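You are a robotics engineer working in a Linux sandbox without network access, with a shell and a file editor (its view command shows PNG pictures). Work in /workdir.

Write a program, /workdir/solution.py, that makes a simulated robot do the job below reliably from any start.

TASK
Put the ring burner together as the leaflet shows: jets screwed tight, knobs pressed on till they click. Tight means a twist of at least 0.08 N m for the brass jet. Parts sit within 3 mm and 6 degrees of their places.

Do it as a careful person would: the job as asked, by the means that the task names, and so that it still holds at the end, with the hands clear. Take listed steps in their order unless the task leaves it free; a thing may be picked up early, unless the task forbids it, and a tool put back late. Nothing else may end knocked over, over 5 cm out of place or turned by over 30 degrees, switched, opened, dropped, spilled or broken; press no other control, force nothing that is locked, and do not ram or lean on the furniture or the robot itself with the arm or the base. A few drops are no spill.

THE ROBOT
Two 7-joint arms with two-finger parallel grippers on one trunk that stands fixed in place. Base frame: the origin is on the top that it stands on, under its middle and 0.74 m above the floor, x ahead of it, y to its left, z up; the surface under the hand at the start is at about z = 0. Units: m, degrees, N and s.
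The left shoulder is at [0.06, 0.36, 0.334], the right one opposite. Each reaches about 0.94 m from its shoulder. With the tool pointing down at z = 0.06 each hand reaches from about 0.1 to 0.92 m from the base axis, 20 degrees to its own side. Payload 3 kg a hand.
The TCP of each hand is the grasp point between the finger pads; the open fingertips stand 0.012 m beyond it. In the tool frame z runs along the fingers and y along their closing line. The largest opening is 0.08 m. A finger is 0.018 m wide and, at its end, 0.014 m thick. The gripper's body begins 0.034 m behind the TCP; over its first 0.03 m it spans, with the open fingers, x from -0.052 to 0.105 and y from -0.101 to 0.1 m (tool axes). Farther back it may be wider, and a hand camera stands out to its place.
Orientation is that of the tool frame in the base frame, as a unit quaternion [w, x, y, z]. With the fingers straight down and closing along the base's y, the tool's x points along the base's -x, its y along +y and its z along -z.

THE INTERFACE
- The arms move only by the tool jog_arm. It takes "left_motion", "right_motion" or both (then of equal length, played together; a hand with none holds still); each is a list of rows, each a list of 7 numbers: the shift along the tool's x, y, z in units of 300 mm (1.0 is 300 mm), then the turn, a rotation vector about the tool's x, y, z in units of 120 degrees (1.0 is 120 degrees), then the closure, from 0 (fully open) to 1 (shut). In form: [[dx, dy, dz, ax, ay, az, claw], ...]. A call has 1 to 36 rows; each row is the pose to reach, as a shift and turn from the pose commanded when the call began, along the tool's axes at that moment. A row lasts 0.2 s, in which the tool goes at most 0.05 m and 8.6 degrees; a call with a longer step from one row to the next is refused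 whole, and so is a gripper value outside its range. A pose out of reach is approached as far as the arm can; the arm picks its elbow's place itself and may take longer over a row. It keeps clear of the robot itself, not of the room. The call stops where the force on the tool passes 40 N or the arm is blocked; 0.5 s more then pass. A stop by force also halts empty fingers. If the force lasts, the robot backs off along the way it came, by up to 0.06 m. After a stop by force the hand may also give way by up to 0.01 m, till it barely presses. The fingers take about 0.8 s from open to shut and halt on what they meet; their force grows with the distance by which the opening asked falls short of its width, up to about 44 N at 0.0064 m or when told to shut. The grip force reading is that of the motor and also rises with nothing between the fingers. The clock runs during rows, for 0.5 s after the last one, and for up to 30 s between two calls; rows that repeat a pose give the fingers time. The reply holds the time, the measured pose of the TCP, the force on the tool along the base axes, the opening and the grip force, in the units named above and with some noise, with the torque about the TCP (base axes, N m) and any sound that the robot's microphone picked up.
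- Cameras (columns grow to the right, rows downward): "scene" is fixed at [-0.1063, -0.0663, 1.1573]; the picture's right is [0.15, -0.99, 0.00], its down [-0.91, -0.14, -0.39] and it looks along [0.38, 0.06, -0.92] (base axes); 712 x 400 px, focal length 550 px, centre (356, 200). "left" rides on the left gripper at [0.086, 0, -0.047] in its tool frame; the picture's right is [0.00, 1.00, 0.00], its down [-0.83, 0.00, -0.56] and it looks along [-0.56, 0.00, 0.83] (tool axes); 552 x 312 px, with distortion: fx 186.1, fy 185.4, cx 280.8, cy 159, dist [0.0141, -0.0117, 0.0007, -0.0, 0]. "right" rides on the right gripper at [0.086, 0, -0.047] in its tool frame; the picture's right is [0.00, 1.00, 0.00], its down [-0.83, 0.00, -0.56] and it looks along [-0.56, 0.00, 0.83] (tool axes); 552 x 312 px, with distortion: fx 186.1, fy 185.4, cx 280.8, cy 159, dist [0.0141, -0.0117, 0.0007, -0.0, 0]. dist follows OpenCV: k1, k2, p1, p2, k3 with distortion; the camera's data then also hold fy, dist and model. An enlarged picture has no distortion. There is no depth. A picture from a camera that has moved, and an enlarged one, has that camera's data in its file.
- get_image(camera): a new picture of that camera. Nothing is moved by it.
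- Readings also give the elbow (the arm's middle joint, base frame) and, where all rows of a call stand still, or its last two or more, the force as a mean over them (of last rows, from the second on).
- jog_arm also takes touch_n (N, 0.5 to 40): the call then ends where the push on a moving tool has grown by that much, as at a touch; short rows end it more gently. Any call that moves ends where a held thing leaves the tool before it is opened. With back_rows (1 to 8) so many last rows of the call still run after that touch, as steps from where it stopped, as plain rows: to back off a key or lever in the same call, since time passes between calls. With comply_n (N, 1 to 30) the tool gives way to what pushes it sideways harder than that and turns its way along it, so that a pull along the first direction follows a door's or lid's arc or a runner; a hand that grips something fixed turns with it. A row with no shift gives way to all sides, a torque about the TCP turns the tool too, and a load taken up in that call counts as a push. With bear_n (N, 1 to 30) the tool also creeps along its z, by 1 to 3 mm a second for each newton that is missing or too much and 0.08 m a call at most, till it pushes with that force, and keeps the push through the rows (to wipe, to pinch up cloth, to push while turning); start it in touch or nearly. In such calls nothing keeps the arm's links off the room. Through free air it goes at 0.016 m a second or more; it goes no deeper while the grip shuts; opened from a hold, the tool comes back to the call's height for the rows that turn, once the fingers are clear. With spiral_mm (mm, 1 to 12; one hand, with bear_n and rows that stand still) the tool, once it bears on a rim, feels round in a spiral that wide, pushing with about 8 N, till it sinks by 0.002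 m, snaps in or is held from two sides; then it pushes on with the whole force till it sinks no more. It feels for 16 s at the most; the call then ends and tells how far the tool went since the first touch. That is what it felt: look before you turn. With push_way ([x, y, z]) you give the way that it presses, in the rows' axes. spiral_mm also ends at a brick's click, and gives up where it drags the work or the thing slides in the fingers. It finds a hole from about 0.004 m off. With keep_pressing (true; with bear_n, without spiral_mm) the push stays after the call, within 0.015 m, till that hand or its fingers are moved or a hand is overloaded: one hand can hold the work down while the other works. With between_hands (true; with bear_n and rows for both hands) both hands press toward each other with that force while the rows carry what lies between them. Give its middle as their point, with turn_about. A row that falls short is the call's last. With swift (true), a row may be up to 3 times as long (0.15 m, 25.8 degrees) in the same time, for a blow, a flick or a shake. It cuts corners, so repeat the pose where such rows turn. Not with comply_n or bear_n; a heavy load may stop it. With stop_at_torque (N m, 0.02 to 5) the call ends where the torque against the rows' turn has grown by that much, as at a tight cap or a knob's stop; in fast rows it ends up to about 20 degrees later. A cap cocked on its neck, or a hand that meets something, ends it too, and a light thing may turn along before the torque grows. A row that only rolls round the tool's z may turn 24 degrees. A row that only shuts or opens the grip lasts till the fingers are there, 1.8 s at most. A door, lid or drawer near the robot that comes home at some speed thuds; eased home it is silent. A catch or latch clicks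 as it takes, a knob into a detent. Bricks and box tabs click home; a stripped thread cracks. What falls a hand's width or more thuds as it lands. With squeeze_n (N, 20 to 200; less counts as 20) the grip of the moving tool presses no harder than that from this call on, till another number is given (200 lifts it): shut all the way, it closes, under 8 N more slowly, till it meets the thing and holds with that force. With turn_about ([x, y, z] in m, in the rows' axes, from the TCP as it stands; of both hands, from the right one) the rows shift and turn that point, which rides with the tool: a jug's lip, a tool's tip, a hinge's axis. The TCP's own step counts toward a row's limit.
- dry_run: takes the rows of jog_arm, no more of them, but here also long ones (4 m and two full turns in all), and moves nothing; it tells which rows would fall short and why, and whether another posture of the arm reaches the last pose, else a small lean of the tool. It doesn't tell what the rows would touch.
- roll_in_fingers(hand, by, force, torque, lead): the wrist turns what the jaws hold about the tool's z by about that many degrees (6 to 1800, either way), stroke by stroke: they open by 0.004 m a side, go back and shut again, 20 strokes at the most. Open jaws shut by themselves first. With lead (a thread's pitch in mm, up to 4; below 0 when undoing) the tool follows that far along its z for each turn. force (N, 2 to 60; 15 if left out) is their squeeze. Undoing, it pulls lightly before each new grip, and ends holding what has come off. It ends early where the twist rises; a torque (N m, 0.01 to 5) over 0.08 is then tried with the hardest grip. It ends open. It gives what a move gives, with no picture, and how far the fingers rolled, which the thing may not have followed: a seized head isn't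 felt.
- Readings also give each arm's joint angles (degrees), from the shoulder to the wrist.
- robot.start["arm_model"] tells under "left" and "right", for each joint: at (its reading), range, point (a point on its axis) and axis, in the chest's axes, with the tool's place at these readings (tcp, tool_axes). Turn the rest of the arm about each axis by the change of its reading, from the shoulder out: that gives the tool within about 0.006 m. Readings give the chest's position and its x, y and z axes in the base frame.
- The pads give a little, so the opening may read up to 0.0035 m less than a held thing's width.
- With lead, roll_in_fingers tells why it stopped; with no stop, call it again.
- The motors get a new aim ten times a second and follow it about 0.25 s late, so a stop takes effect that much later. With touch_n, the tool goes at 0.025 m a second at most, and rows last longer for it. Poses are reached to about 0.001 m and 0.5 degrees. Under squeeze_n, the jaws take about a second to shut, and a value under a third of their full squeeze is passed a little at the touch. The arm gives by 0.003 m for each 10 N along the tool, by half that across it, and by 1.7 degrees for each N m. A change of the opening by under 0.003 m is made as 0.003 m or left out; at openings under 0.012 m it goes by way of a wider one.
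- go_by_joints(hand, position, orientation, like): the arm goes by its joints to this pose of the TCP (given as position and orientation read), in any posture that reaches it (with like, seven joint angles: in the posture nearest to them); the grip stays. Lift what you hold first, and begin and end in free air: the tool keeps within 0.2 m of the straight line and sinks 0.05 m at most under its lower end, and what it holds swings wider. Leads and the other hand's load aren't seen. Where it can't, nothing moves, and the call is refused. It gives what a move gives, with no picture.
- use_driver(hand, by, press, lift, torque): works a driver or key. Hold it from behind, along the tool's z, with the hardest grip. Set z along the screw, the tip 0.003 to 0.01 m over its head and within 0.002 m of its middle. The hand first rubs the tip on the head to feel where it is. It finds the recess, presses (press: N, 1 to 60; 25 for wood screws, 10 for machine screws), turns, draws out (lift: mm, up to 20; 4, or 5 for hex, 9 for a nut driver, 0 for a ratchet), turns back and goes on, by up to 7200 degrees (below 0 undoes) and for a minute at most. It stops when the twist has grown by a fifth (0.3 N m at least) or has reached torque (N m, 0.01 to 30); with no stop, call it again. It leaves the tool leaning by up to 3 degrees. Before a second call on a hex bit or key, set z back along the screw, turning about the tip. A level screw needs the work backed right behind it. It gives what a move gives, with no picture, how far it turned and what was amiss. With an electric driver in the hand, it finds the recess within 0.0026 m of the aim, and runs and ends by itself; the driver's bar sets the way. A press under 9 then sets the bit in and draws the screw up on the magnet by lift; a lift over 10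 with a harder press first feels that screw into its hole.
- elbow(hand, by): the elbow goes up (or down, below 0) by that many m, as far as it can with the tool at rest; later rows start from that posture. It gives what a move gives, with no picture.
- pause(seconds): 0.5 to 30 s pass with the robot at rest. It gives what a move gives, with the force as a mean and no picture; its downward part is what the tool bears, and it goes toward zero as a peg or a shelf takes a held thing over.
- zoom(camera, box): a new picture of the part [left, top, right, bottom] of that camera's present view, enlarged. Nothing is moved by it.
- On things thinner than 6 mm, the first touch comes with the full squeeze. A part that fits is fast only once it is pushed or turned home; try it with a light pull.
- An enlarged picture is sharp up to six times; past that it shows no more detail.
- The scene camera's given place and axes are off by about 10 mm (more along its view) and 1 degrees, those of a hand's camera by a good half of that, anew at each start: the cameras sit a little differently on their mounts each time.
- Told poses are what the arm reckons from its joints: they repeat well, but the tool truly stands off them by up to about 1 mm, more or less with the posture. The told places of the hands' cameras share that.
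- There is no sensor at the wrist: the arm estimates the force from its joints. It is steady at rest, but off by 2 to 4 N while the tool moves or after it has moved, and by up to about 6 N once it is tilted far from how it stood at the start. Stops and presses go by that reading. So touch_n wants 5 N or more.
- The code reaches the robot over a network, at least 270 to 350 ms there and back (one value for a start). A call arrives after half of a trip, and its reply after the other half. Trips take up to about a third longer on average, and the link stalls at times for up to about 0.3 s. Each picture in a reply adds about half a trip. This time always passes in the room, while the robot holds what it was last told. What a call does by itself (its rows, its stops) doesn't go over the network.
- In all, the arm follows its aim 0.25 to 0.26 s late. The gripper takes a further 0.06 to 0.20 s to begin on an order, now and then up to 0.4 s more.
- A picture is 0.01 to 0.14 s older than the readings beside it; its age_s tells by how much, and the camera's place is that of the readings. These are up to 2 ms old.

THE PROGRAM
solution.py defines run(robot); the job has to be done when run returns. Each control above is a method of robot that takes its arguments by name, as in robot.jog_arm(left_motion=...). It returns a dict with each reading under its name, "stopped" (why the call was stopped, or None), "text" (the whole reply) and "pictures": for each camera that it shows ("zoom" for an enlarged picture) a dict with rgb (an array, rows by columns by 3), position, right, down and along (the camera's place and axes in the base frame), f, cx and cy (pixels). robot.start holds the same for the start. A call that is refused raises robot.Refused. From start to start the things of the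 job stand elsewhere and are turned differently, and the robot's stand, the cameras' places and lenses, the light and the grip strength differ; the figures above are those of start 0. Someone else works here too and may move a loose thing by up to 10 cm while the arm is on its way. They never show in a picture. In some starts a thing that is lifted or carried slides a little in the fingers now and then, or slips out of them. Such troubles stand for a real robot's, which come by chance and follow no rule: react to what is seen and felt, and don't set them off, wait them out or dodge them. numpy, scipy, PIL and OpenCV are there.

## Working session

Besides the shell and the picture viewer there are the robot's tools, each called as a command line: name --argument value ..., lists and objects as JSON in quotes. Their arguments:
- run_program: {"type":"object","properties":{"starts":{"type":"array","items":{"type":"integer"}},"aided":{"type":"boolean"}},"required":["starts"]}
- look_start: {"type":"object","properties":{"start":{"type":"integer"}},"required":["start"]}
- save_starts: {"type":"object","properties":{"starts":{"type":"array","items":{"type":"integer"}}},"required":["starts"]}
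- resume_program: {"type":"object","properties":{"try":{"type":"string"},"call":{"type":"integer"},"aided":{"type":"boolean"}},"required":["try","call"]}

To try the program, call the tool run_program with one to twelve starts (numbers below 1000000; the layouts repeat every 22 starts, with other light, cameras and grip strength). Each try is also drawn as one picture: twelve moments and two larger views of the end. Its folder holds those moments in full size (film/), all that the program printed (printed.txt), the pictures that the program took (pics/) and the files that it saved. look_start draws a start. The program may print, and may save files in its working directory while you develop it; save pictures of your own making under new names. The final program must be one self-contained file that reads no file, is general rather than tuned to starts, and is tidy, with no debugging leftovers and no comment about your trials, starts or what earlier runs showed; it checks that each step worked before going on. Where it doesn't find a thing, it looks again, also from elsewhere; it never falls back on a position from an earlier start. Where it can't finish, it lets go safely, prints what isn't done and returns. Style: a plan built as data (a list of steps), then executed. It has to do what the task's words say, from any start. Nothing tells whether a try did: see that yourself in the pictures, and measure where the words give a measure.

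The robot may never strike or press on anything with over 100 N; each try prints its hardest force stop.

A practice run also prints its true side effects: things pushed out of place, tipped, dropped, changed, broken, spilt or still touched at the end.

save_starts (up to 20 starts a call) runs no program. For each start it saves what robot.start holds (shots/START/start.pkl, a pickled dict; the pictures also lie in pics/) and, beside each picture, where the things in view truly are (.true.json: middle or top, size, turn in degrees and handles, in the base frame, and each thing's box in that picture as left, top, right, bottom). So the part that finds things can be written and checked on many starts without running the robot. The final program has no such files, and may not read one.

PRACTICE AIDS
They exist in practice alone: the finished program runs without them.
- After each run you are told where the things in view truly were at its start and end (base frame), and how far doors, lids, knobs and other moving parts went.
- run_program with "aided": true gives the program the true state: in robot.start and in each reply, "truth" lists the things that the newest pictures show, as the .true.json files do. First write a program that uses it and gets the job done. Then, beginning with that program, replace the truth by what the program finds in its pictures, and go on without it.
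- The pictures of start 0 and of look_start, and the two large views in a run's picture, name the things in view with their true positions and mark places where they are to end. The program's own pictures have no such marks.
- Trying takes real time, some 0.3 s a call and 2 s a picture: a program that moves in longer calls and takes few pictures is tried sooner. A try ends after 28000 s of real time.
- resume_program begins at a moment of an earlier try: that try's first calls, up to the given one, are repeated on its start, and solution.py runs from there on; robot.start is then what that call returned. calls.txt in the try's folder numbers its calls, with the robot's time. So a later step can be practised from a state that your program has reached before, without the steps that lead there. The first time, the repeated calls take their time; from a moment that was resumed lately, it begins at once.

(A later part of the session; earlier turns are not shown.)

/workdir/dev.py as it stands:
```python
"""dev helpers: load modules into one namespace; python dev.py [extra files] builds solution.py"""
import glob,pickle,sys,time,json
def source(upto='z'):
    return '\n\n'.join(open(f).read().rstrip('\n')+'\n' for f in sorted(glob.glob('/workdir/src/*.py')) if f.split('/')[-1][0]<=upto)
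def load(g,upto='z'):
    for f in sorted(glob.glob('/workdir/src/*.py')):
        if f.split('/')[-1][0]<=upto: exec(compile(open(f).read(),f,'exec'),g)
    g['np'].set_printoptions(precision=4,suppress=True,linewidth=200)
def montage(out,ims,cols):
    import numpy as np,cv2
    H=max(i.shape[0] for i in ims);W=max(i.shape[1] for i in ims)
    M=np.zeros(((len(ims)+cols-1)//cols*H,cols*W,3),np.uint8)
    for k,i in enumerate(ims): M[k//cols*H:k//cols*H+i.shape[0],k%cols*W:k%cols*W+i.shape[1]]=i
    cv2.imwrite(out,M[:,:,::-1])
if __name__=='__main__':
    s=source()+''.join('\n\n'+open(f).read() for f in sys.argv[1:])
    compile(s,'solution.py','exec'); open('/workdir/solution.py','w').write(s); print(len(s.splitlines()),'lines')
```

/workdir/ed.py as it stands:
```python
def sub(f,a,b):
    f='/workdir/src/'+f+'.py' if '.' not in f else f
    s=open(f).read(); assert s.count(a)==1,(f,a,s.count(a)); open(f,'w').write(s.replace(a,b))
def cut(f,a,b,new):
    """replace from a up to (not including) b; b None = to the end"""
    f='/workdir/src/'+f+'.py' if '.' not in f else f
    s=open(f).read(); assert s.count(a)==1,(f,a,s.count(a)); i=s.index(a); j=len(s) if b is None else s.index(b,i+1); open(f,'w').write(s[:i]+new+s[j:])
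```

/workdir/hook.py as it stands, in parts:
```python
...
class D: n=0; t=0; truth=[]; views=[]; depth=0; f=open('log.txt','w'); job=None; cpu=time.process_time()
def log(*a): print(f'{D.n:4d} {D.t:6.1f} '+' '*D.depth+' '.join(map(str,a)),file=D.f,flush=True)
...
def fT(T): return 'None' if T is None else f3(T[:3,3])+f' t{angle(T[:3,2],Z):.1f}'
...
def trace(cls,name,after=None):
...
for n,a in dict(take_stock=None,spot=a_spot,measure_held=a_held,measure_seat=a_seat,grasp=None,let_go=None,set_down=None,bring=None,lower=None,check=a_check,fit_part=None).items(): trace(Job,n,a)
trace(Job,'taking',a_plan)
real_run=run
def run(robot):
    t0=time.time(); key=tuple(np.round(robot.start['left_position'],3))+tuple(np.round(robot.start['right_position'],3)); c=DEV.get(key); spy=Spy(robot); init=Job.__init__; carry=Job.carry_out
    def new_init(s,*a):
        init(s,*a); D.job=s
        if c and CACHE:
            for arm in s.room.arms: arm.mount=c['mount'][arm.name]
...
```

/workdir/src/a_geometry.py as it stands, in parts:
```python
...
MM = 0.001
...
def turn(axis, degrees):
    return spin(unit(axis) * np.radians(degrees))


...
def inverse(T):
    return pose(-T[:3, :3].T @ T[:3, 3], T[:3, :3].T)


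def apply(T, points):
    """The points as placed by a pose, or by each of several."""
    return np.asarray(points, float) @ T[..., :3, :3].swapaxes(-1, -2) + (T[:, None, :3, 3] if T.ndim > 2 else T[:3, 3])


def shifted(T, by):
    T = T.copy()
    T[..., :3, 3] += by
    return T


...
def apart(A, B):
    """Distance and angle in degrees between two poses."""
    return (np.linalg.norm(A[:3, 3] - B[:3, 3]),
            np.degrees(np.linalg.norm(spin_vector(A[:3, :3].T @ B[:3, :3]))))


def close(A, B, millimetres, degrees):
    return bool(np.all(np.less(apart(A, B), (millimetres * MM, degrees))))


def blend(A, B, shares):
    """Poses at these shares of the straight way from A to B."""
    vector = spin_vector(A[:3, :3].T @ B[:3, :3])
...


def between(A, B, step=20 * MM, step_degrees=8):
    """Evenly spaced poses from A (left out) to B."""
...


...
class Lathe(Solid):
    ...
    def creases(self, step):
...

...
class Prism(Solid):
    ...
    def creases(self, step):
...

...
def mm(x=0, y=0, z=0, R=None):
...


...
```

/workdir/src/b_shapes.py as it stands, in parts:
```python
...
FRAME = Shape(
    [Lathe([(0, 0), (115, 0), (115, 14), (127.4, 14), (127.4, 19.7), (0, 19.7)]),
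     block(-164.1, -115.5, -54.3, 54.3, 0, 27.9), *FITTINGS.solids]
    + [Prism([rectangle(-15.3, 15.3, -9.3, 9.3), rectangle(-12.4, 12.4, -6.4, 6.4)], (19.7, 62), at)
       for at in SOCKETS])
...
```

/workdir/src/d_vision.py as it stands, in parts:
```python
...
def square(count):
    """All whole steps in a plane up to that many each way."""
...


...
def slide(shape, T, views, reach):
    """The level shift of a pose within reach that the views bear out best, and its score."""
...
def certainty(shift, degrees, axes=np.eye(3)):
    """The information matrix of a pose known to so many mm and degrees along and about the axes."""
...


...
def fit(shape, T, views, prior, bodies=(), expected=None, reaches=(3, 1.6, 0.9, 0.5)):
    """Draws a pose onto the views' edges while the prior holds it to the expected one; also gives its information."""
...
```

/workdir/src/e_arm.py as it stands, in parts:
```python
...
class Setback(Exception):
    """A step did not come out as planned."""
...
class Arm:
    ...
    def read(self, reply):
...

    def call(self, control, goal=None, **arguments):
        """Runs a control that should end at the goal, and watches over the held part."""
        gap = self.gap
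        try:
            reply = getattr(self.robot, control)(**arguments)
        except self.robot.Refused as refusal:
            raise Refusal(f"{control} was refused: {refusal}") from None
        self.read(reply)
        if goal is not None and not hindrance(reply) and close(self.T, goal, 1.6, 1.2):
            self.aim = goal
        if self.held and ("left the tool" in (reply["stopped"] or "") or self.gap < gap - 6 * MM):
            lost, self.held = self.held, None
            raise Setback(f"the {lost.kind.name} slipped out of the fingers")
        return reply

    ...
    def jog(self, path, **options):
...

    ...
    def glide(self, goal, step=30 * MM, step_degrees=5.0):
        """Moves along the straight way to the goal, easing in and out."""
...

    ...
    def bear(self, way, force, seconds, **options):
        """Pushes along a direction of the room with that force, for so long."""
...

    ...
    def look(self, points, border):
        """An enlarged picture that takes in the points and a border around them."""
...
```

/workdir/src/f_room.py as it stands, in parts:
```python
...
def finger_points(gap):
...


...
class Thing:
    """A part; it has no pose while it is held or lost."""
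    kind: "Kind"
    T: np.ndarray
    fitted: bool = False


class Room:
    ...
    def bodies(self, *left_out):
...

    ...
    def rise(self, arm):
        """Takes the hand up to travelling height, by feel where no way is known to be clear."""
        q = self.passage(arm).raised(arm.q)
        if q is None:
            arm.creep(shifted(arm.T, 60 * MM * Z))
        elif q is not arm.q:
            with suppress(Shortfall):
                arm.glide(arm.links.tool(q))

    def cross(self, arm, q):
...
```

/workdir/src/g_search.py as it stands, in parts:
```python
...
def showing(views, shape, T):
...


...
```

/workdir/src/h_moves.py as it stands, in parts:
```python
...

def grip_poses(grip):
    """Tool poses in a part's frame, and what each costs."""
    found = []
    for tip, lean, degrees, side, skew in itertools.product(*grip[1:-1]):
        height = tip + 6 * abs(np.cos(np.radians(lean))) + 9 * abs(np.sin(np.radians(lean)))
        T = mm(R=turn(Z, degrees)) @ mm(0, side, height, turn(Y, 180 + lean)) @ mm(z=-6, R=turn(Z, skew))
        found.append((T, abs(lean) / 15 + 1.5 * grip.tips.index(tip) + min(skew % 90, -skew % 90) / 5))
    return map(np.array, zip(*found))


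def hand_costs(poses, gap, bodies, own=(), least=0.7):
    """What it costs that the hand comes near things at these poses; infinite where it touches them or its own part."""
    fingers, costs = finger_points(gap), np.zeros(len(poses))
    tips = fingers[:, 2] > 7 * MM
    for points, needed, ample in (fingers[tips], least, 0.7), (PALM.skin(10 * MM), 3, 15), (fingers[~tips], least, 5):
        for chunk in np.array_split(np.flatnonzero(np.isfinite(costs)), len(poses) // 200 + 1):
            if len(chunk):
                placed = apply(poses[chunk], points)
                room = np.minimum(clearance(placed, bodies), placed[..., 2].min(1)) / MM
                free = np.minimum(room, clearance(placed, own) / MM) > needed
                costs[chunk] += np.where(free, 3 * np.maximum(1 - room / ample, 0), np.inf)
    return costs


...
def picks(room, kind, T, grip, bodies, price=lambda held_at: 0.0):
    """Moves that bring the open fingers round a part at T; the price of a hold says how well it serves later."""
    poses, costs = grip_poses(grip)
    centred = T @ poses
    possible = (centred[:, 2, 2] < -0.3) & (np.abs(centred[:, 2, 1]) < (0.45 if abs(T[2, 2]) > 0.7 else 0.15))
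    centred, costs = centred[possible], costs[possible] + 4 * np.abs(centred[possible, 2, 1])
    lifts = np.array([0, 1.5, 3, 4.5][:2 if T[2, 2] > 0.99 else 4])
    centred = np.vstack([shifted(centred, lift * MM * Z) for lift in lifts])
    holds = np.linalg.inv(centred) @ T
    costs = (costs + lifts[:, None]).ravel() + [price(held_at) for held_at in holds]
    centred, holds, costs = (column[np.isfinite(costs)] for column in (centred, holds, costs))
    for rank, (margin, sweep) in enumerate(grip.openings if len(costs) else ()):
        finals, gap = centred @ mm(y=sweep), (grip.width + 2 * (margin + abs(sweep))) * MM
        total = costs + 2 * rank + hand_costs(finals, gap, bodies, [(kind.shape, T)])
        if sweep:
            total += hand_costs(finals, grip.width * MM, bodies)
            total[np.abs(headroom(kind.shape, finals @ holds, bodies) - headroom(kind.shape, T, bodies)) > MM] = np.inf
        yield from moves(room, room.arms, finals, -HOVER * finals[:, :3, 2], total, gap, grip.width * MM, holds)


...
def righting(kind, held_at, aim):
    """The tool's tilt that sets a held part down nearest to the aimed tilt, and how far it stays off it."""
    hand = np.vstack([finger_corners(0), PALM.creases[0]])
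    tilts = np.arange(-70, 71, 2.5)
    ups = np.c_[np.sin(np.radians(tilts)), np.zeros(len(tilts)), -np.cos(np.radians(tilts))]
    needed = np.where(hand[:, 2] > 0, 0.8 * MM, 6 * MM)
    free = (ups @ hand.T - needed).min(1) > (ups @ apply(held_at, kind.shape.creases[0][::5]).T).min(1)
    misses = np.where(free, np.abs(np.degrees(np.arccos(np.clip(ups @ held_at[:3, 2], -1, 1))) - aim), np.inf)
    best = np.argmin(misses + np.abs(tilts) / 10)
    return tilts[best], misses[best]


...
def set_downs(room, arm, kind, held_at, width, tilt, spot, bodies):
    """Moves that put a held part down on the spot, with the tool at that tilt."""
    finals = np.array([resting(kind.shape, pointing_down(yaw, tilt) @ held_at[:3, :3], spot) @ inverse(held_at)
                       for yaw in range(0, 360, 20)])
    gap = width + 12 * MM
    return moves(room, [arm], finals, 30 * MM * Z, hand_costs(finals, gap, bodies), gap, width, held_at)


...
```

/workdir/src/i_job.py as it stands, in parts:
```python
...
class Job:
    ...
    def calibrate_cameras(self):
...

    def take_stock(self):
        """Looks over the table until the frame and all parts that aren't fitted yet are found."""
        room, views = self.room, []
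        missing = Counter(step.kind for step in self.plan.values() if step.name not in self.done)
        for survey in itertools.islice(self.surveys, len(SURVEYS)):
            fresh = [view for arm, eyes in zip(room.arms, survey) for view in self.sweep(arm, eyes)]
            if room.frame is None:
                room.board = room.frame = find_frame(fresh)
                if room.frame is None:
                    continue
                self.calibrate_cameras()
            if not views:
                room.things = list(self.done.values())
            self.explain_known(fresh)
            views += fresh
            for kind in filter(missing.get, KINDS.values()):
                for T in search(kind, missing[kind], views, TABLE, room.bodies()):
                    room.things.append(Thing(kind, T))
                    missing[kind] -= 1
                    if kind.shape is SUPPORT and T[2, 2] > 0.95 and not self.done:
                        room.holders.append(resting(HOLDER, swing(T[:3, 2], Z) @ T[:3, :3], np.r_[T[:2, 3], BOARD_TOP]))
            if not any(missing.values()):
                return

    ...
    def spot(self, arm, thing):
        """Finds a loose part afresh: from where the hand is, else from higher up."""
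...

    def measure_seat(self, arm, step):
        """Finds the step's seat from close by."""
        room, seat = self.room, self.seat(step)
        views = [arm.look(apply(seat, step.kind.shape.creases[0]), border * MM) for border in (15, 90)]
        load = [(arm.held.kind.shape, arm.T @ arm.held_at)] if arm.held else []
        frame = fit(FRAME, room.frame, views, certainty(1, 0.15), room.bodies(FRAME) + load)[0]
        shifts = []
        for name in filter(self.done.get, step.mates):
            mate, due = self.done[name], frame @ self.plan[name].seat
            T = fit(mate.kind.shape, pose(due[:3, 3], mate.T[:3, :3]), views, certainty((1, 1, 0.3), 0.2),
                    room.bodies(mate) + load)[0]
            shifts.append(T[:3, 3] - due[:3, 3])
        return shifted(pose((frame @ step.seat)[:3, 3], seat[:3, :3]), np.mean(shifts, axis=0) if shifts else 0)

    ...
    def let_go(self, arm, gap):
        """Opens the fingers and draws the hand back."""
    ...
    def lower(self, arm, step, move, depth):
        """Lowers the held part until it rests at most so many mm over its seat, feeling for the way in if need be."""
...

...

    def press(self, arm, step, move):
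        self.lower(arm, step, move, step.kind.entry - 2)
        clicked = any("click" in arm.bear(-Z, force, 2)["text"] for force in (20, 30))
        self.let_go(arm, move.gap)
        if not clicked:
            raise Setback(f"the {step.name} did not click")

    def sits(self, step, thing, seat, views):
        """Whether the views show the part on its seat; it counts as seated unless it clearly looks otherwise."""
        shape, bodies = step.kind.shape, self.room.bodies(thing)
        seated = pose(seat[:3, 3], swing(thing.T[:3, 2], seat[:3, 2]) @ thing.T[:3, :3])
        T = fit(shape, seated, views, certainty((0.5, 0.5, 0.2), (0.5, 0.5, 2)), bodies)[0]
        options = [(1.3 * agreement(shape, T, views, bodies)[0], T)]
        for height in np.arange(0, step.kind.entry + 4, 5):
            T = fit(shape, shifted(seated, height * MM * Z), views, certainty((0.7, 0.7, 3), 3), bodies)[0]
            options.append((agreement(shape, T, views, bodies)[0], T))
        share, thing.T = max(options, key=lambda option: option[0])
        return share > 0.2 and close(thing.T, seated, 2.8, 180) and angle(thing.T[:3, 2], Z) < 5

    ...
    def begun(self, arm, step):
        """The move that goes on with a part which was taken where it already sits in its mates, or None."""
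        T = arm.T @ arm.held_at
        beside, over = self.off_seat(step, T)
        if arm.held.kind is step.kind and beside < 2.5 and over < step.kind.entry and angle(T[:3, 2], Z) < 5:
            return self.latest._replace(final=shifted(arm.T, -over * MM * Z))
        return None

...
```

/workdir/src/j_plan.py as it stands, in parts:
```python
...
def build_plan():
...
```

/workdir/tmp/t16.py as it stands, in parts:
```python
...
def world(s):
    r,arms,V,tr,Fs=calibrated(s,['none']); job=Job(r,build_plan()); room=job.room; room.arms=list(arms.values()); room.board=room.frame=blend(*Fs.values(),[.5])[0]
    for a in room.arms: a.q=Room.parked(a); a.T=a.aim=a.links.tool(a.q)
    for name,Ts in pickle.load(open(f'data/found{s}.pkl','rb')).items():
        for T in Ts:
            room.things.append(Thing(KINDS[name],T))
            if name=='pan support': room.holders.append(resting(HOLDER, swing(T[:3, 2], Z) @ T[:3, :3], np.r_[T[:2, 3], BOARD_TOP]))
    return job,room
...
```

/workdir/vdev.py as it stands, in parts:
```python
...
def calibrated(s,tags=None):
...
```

```bash
cd /workdir && cat > tmp/e1.py <<'E'
import sys; sys.path.insert(0,'/workdir')
from ed import *
# --- sounds
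sub('e_arm','''        if self.held and ("left the tool" in''','''        if self.held and (heard := reply["text"].partition("heard:")[2].split("\\n")[0]):
            self.held.clicked = "snap" in heard or "click" in heard or (self.held.clicked and "pop" not in heard)
        if self.held and ("left the tool" in''')
sub('f_room','''    fitted: bool = False
''','''    fitted: bool = False
    clicked: bool = False
''')
cut('i_job','    def press(self','    def sits(','''    def press(self, arm, step, move):
        thing = arm.held
        self.lower(arm, step, move, step.kind.entry - 2)
        for force in 20, 30, 30:
            if not thing.clicked:
                arm.bear(-Z, force, 2)
        if not thing.clicked:
            arm.jog(between(arm.aim, shifted(arm.aim, -5 * MM * Z), 0.5 * MM))
        arm.bear(-Z, 6, 2)
        self.let_go(arm, move.gap)
        if not thing.clicked:
            raise Setback(f"the {step.name} did not click")

''')
sub('i_job','beside < 2.5 and over','beside < 5 and over')
# --- the closing fingers turn a part into line
cut('h_moves','def grip_poses','def hand_costs','''def grip_poses(grip):
    """Tool poses in a part's frame, the same once the closing fingers have turned the part into line, and their costs."""
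    found = []
    for tip, lean, degrees, side, skew in itertools.product(*grip[1:-1]):
        height, lined_up = tip + 6 * abs(np.cos(np.radians(lean))) + 9 * abs(np.sin(np.radians(lean))), 90 * round(skew / 90)
        T = mm(R=turn(Z, degrees)) @ mm(0, side, height, turn(Y, 180 + lean)) @ mm(z=-6)
        found.append((T @ mm(R=turn(Z, skew)), T @ mm(R=turn(Z, lined_up)),
                      abs(lean) / 15 + 1.5 * grip.tips.index(tip) + abs(skew - lined_up) / 5))
    return map(np.array, zip(*found))


''')
sub('h_moves','''    poses, costs = grip_poses(grip)
    centred = T @ poses
''','''    poses, lined_up, costs = grip_poses(grip)
    centred = T @ poses
''')
sub('h_moves','''    centred, costs = centred[possible], costs[possible] + 4 * np.abs(centred[possible, 2, 1])
    lifts = np.array([0, 1.5, 3, 4.5][:2 if T[2, 2] > 0.99 else 4])
    centred = np.vstack([shifted(centred, lift * MM * Z) for lift in lifts])
    holds = np.linalg.inv(centred) @ T
''','''    costs = costs[possible] + 4 * np.abs(centred[possible, 2, 1])
    lifts = np.array([0, 1.5, 3, 4.5][:2 if T[2, 2] > 0.99 else 4])
    centred, lined_up = (np.vstack([shifted(T @ column[possible], lift * MM * Z) for lift in lifts])
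                         for column in (poses, lined_up))
    holds = np.linalg.inv(lined_up) @ T
''')
# --- a part that the fingers stand out over is let go from just above the ground
cut('h_moves','    free = (ups @ hand.T - needed)','    best = np.argmin','''    drops = (ups @ apply(held_at, kind.shape.creases[0][::5]).T).min(1) - (ups @ hand.T - needed).min(1)
    misses = np.abs(np.degrees(np.arccos(np.clip(ups @ held_at[:3, 2], -1, 1))) - aim)
    misses = np.where(drops > 0, 200 + 10 * drops / MM, misses)
''')
sub('h_moves','''    gap = width + 12 * MM
''','''    gap = width + 12 * MM
    finals = shifted(finals, max(spot[2] + MM - apply(finals[0], finger_points(gap))[:, 2].min(), 0) * Z)
''')
E
python tmp/e1.py && python dev.py && sed -n '/def righting/,/^def free_spots/p' src/h_moves.py; cat tmp/t10.py
```

```text
2045 lines
def righting(kind, held_at, aim):
    """The tool's tilt that sets a held part down nearest to the aimed tilt, and how far it stays off it."""
    hand = np.vstack([finger_corners(0), PALM.creases[0]])
    tilts = np.arange(-70, 71, 2.5)
    ups = np.c_[np.sin(np.radians(tilts)), np.zeros(len(tilts)), -np.cos(np.radians(tilts))]
    needed = np.where(hand[:, 2] > 0, 0.8 * MM, 6 * MM)
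    drops = (ups @ apply(held_at, kind.shape.creases[0][::5]).T).min(1) - (ups @ hand.T - needed).min(1)
    misses = np.abs(np.degrees(np.arccos(np.clip(ups @ held_at[:3, 2], -1, 1))) - aim)
    misses = np.where(drops > 0, 200 + 10 * drops / MM, misses)
    best = np.argmin(misses + np.abs(tilts) / 10)
    return tilts[best], misses[best]


def free_spots(room, shape, near, bodies):
    def righting_picks(self, T, aim):
        """Moves that take the part at T in a hold in which it can be set down at the aimed tilt."""

        def price(held_at):
            miss = righting(self.kind, held_at, aim)[1]
            return miss / 5 if miss < self.kind.steady - 4 else np.inf

        usual, length = self.kind.grips[0], 2 * self.kind.shape.middle[2] / MM
        grips = [usual]
        if self.kind.sway == ANY_SWAY:
            sweep = (FULL_GAP / MM - usual.width) / 2 - 2.5
            grips = [usual._replace(leans=ANY_LEAN)]
            grips += [grips[0]._replace(openings=[(2.5, share * sweep) for share in (-0.5, 0.5, -1, 1)])]
        if aim == LYING:
            grips[1:1] = [usual._replace(leans=(-90, 90), skews=(-30, -15, 15, 30), openings=((9, 0),)),
                          Grip(length, (length / 2 - 9,), (-90, 90), skews=(75, 90, 105), openings=((7, 0),))]
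        for grip in grips:
            yield from varied(picks(self.room, self.kind, T, grip, self.bodies, price), 4)

    @cached_property
    def spots(self):
        return free_spots(self.room, self.kind.shape, self.seat[:3, 3], self.bodies)

    def is_handy(self, T, aim):
        """Whether a part that was set down at T at the aimed tilt can be taken on from there."""
        key = tuple(T[:3, 2:].round(2).ravel())
        if key not in self.handy:
            self.handy[key] = self.direct(T) if aim == UPRIGHT else self.indirect(T, [UPRIGHT])
        return self.handy[key] is not None

    def put_down(self, arm, q, held_at, width, aim, anyhow=False):
        """The best move from the posture q that sets the part down at the aimed tilt in a handy place, or anyhow."""
        tilt, miss = righting(self.kind, held_at, aim)
        if miss >= self.kind.steady and not anyhow:
            return None
        options = [move._replace(cost=move.cost + 0.2 * rank + 2 * choice) for rank, spot in enumerate(self.spots)
                   for choice, move in enumerate(varied(
                       set_downs(self.room, arm, self.kind, held_at, width, tilt, spot, self.bodies), 2))]
        handy = (move for move in sorted(options, key=lambda move: move.cost)
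                 if anyhow or self.is_handy(come_to_rest(self.kind, move.final @ held_at, aim), aim))
        return next((move for move in itertools.islice(handy, 4) if self.can_carry(q, move)), None)

    def parking(self, arm, anyhow):
        """The best move that sets the arm's part down, upright if its hold allows that, and the aimed tilt."""
        upright = righting(self.kind, arm.held_at, UPRIGHT)[1] < self.kind.steady
        for aim, forced in [(UPRIGHT if upright else LYING, False)] + anyhow * [(UPRIGHT, True)]:
            if move := self.put_down(arm, arm.q, arm.held_at, arm.held_width, aim, forced):
                return move, aim
        return None, None

    def indirect(self, T, aims=(UPRIGHT, LYING)):
        """The best move that takes the part at T so that it can be set down in a handier way, or None."""
        for aim in aims if self.kind.sway == ANY_SWAY and T[2, 2] < 0.7 else [UPRIGHT]:
            for move in self.righting_picks(T, aim):
                if self.can_come(move) and self.put_down(move.arm, move.q, move.held_at, move.width, aim):
                    return move._replace(cost=move.cost + 10 + aim)
        return None
exec(open('/workdir/vdev.py').read())
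NAMES={'mixing tube':'tube','copper air collar':'collar','burner ring':'burner ring','centre burner cup':'cup','brass flame ring':'flame ring','brass flame cap':'flame cap','pan support':'pan support','brass jet':'jet'}
for s in map(int,sys.argv[1:]):
    r,arms,V,tr,Fs=calibrated(s,['survey']); job=Job(r,build_plan()); room=job.room; room.arms=list(arms.values()); room.frame=blend(*Fs.values(),[.5])[0]
    t=time.time(); job.sweep=lambda arm,eyes:[v for v in V if v.arm is arm] if eyes in SURVEYS[0] else []
    SURVEYS[1:]=[]; job.take_stock(); res={}; out=[]
    for th in room.things:
        kind=th.kind; T=th.T; res.setdefault(kind.name,[]).append(T)
        tt=[x for x in tr if NAMES.get(x['name'])==kind.name]; m=apply(T,kind.shape.middle); b=min(tt,key=lambda x:np.linalg.norm(m-x['centre']),default=None); a=angle(T[:3,2],Z)
        if b and np.linalg.norm(m-b['centre'])<0.03:
            if np.linalg.norm(m-b['centre'])>0.004 or abs(a-b['tilt'])>7: out.append(f"{kind.name} {np.linalg.norm(m-b['centre'])*1000:.1f}mm t{a:.0f}/{b['tilt']}")
        elif kind.name not in('jet','knob') or a>100 or (kind.name=='jet' and 3<a<80): out.append(f"{kind.name} ?{m.round(3)} t{a:.0f}")
    print(s,len(room.things),f'{time.time()-t:.0f}s',' | '.join(out),flush=True)
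    pickle.dump(res,open(f'data/found{s}.pkl','wb'))
```

```bash
cd /workdir && cat > tmp/e2.py <<'E'
import sys; sys.path.insert(0,'/workdir')
from ed import *
sub('i_job','''        with suppress(Shortfall):
            arm.glide(clear, 8 * MM)
''','''        arm.jog(between(arm.aim, clear, 6 * MM))
        with suppress(Shortfall):
''')
sub('tmp/t10.py','room.frame=blend','room.board=room.frame=blend')
sub('tmp/t10.py','''        if b and np.linalg''','''        if kind.name=='pan support' and (abs(T[0,3]-.291)>.004 or a>3): out.append(f'SUPPORT {T[:3,3].round(3)} t{a:.0f}')
        if b and np.linalg''')
E
python tmp/e2.py; cp -r data/found*.pkl tmp/ ; export OMP_NUM_THREADS=1; (timeout 570 python tmp/t10.py 9 0 1 2 3 4 5 6 7 8 10 > tmp/o1 2>&1 & timeout 570 python tmp/t10.py 11 12 13 14 15 16 17 18 19 20 21 > tmp/o2 2>&1; wait); cat tmp/o1 tmp/o2
```

```text
9 19 49s SUPPORT [ 0.296 -0.397  0.01 ] t1 | pan support 5.1mm t1/0
0 19 50s collar 2.2mm t0/25
1 19 49s 
2 19 51s 
3 19 51s SUPPORT [ 0.295 -0.401  0.01 ] t1 | pan support 4.6mm t1/0
4 19 51s 
5 19 51s cup 4.0mm t20/12
6 19 49s 
7 19 49s 
8 19 51s 
10 19 51s 
11 19 46s 
12 19 46s 
13 19 47s 
14 19 49s 
15 19 48s 
16 19 50s collar 8.1mm t19/0
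17 19 49s 
18 19 50s 
19 19 47s jet ?[ 0.389 -0.13   0.018] t101
20 18 51s 
21 19 48s 
```

```bash
cd /workdir && cat > tmp/e3.py <<'E'
import sys; sys.path.insert(0,'/workdir')
from ed import *
sub('i_job','''    def take_stock(self):''','''    def follow_frame(self, views):
        """Finds a frame that has been shifted, with all that is fitted to it; tells whether it had been."""
        room, views = self.room, showing(views, FRAME, self.room.frame)[:6]
        starts = [shifted(room.frame @ mm(R=turn(Z, yaw)), (*step, 0))
                  for yaw in range(-20, 21, 4) for step in 50 * MM * square(2) if np.hypot(*step) < 0.12]
        slid = sorted((slide(FRAME, T, views, 27 * MM) for T in starts if views), key=lambda pair: -pair[1])
        options = [(max(1.25 * agreement(FRAME, room.frame, views)[0], 0.15), room.frame)]
        for T in [room.frame] + [T for T, _ in slid[:4]]:
            T = fit(FRAME, T, views, certainty((5, 5, 0.01), (0.01, 0.01, 3)), reaches=(6, 4, 2.5, 1.5, 0.9, 0.5))[0]
            options.append((agreement(FRAME, T, views)[0], T))
        T = max(options, key=lambda option: option[0])[1]
        if close(T, room.frame, 2.5, 0.8):
            return False
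        for thing in self.done.values():
            thing.T = T @ inverse(room.frame) @ thing.T
        room.frame = T
        return True

    def take_stock(self):''')
sub('i_job','''                self.calibrate_cameras()
            if not views:''','''                self.calibrate_cameras()
            elif not views:
                self.follow_frame(fresh)
            if not views:''')
sub('i_job','''        shifts = []
        for name in filter''','''        if agreement(FRAME, frame, views[1:], room.bodies(FRAME) + load)[0] < 0.3:
            self.make_sure_of_frame(arm)
        shifts = []
        for name in filter''')
sub('i_job','''    def measure_seat(self, arm, step):''','''    def make_sure_of_frame(self, arm):
        """Looks at the whole frame from higher up, and comes back unless it has been shifted."""
        here = arm.aim
        self.room.rise(arm)
        if self.follow_frame([arm.look(apply(self.room.frame, FRAME.creases[0][::20]), 60 * MM)]):
            raise Setback("the frame has been shifted")
        arm.glide(here, 15 * MM)

    def measure_seat(self, arm, step):''')
s=open('hook.py').read()
s=s.replace("trace(Job,'taking',a_plan)","""trace(Job,'taking',a_plan)
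trace(Job,'follow_frame',lambda r,v: log('= frame moved',r,fT(D.job.room.frame)))
_agree=agreement
def agreement(shape,T,views,*a,**k):
    r=_agree(shape,T,views,*a,**k)
    if shape is FRAME and a: log(f'= frame share {r[0]:.2f}/{r[1]:.0f}')
    return r""")
open('hook.py','w').write(s)
E
python tmp/e3.py; cat > tmp/t21.py <<'E'
exec(open('/workdir/vdev.py').read())
rng=np.random.default_rng(1)
for s in (0,5,13):
    r,arms,V,tr,Fs=calibrated(s,['survey','calib']); job=Job(r,build_plan()); room=job.room; F=blend(*Fs.values(),[.5])[0]
    for tag in 'survey','calib':
      for d,y in (0,0),(4,1),(30,-5),(95,15):
        a=rng.uniform(0,6.3); room.board=F; room.frame=shifted(F@mm(R=turn(Z,y)),d*MM*np.array([np.cos(a),np.sin(a),0])); t=time.time()
        views=[v for v in V if v.tag==tag]; m=job.follow_frame(views if tag=='survey' else views[4:5])
        print(s,tag,d,y,m,np.round(apart(room.frame,F),4),f'{time.time()-t:.1f}s')
E
OMP_NUM_THREADS=1 python tmp/t21.py
```

```text
0 survey 0 0 False [0. 0.] 3.7s
0 survey 4 1 True [0.0004 0.0532] 3.2s
0 survey 30 -5 True [0.0005 0.0529] 4.4s
0 survey 95 15 True [0.0004 0.0294] 2.6s
0 calib 0 0 False [0. 0.] 1.1s
0 calib 4 1 True [0.0004 0.0104] 0.8s
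0 calib 30 -5 True [0.0004 0.0094] 0.8s
0 calib 95 15 True [0.0004 0.0101] 0.9s
5 survey 0 0 False [0. 0.] 4.1s
5 survey 4 1 True [0.001  0.0112] 4.2s
5 survey 30 -5 True [0.001  0.0114] 5.0s
5 survey 95 15 True [0.001  0.0205] 4.6s
5 calib 0 0 False [0. 0.] 0.8s
5 calib 4 1 True [0.0007 0.0614] 0.7s
5 calib 30 -5 True [0.0007 0.0613] 0.8s
5 calib 95 15 True [0.0007 0.0626] 0.8s
13 survey 0 0 False [0. 0.] 3.8s
13 survey 4 1 True [0.0015 0.1092] 4.1s
13 survey 30 -5 True [0.0015 0.1531] 4.0s
13 survey 95 15 True [0.0007 0.0148] 4.6s
13 calib 0 0 False [0. 0.] 0.8s
13 calib 4 1 True [0.0005 0.0077] 0.8s
13 calib 30 -5 True [0.0005 0.0081] 0.8s
13 calib 95 15 True [0.0005 0.0078] 1.0s
```

```bash
cd /workdir && cat mon.sh; sed -n 1,40p tmp/mon.txt | cut -c1-60; OMP_NUM_THREADS=1 python -c "
import resource,sys
sys.argv=['x','1']
exec(open('tmp/t10.py').read())
print(resource.getrusage(resource.RUSAGE_SELF).ru_maxrss/1000)"; free -m
```

```text
#!/bin/bash
while true; do date +%T; ps aux --sort=-%cpu | head -6 | awk '{print $1,$3,$4,$10,$11,$12,$13}' | cut -c1-150; sleep 120; done
02:43:25
USER %CPU %MEM TIME COMMAND  
root 0.2 0.3 0:15 /process_api --firecracker-init --addr
root 0.2 0.0 0:13 [kdamond.0]  
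root 0.0 0.0 0:01 line_io_tools/binary_backend --uid 1000
root 0.0 0.0 0:00 [kworker/1:1-cgroup_pidlist_destroy]  
02:45:25
USER %CPU %MEM TIME COMMAND  
02:47:25
USER %CPU %MEM TIME COMMAND  
02:49:25
USER %CPU %MEM TIME COMMAND  
02:51:25
USER %CPU %MEM TIME COMMAND  
02:53:25
USER %CPU %MEM TIME COMMAND  
1 19 51s 
238.524
               total        used        free      shared  buff/cache   available
Mem:            3984         319        3431          13         456        3665
Swap:              0           0           0
```

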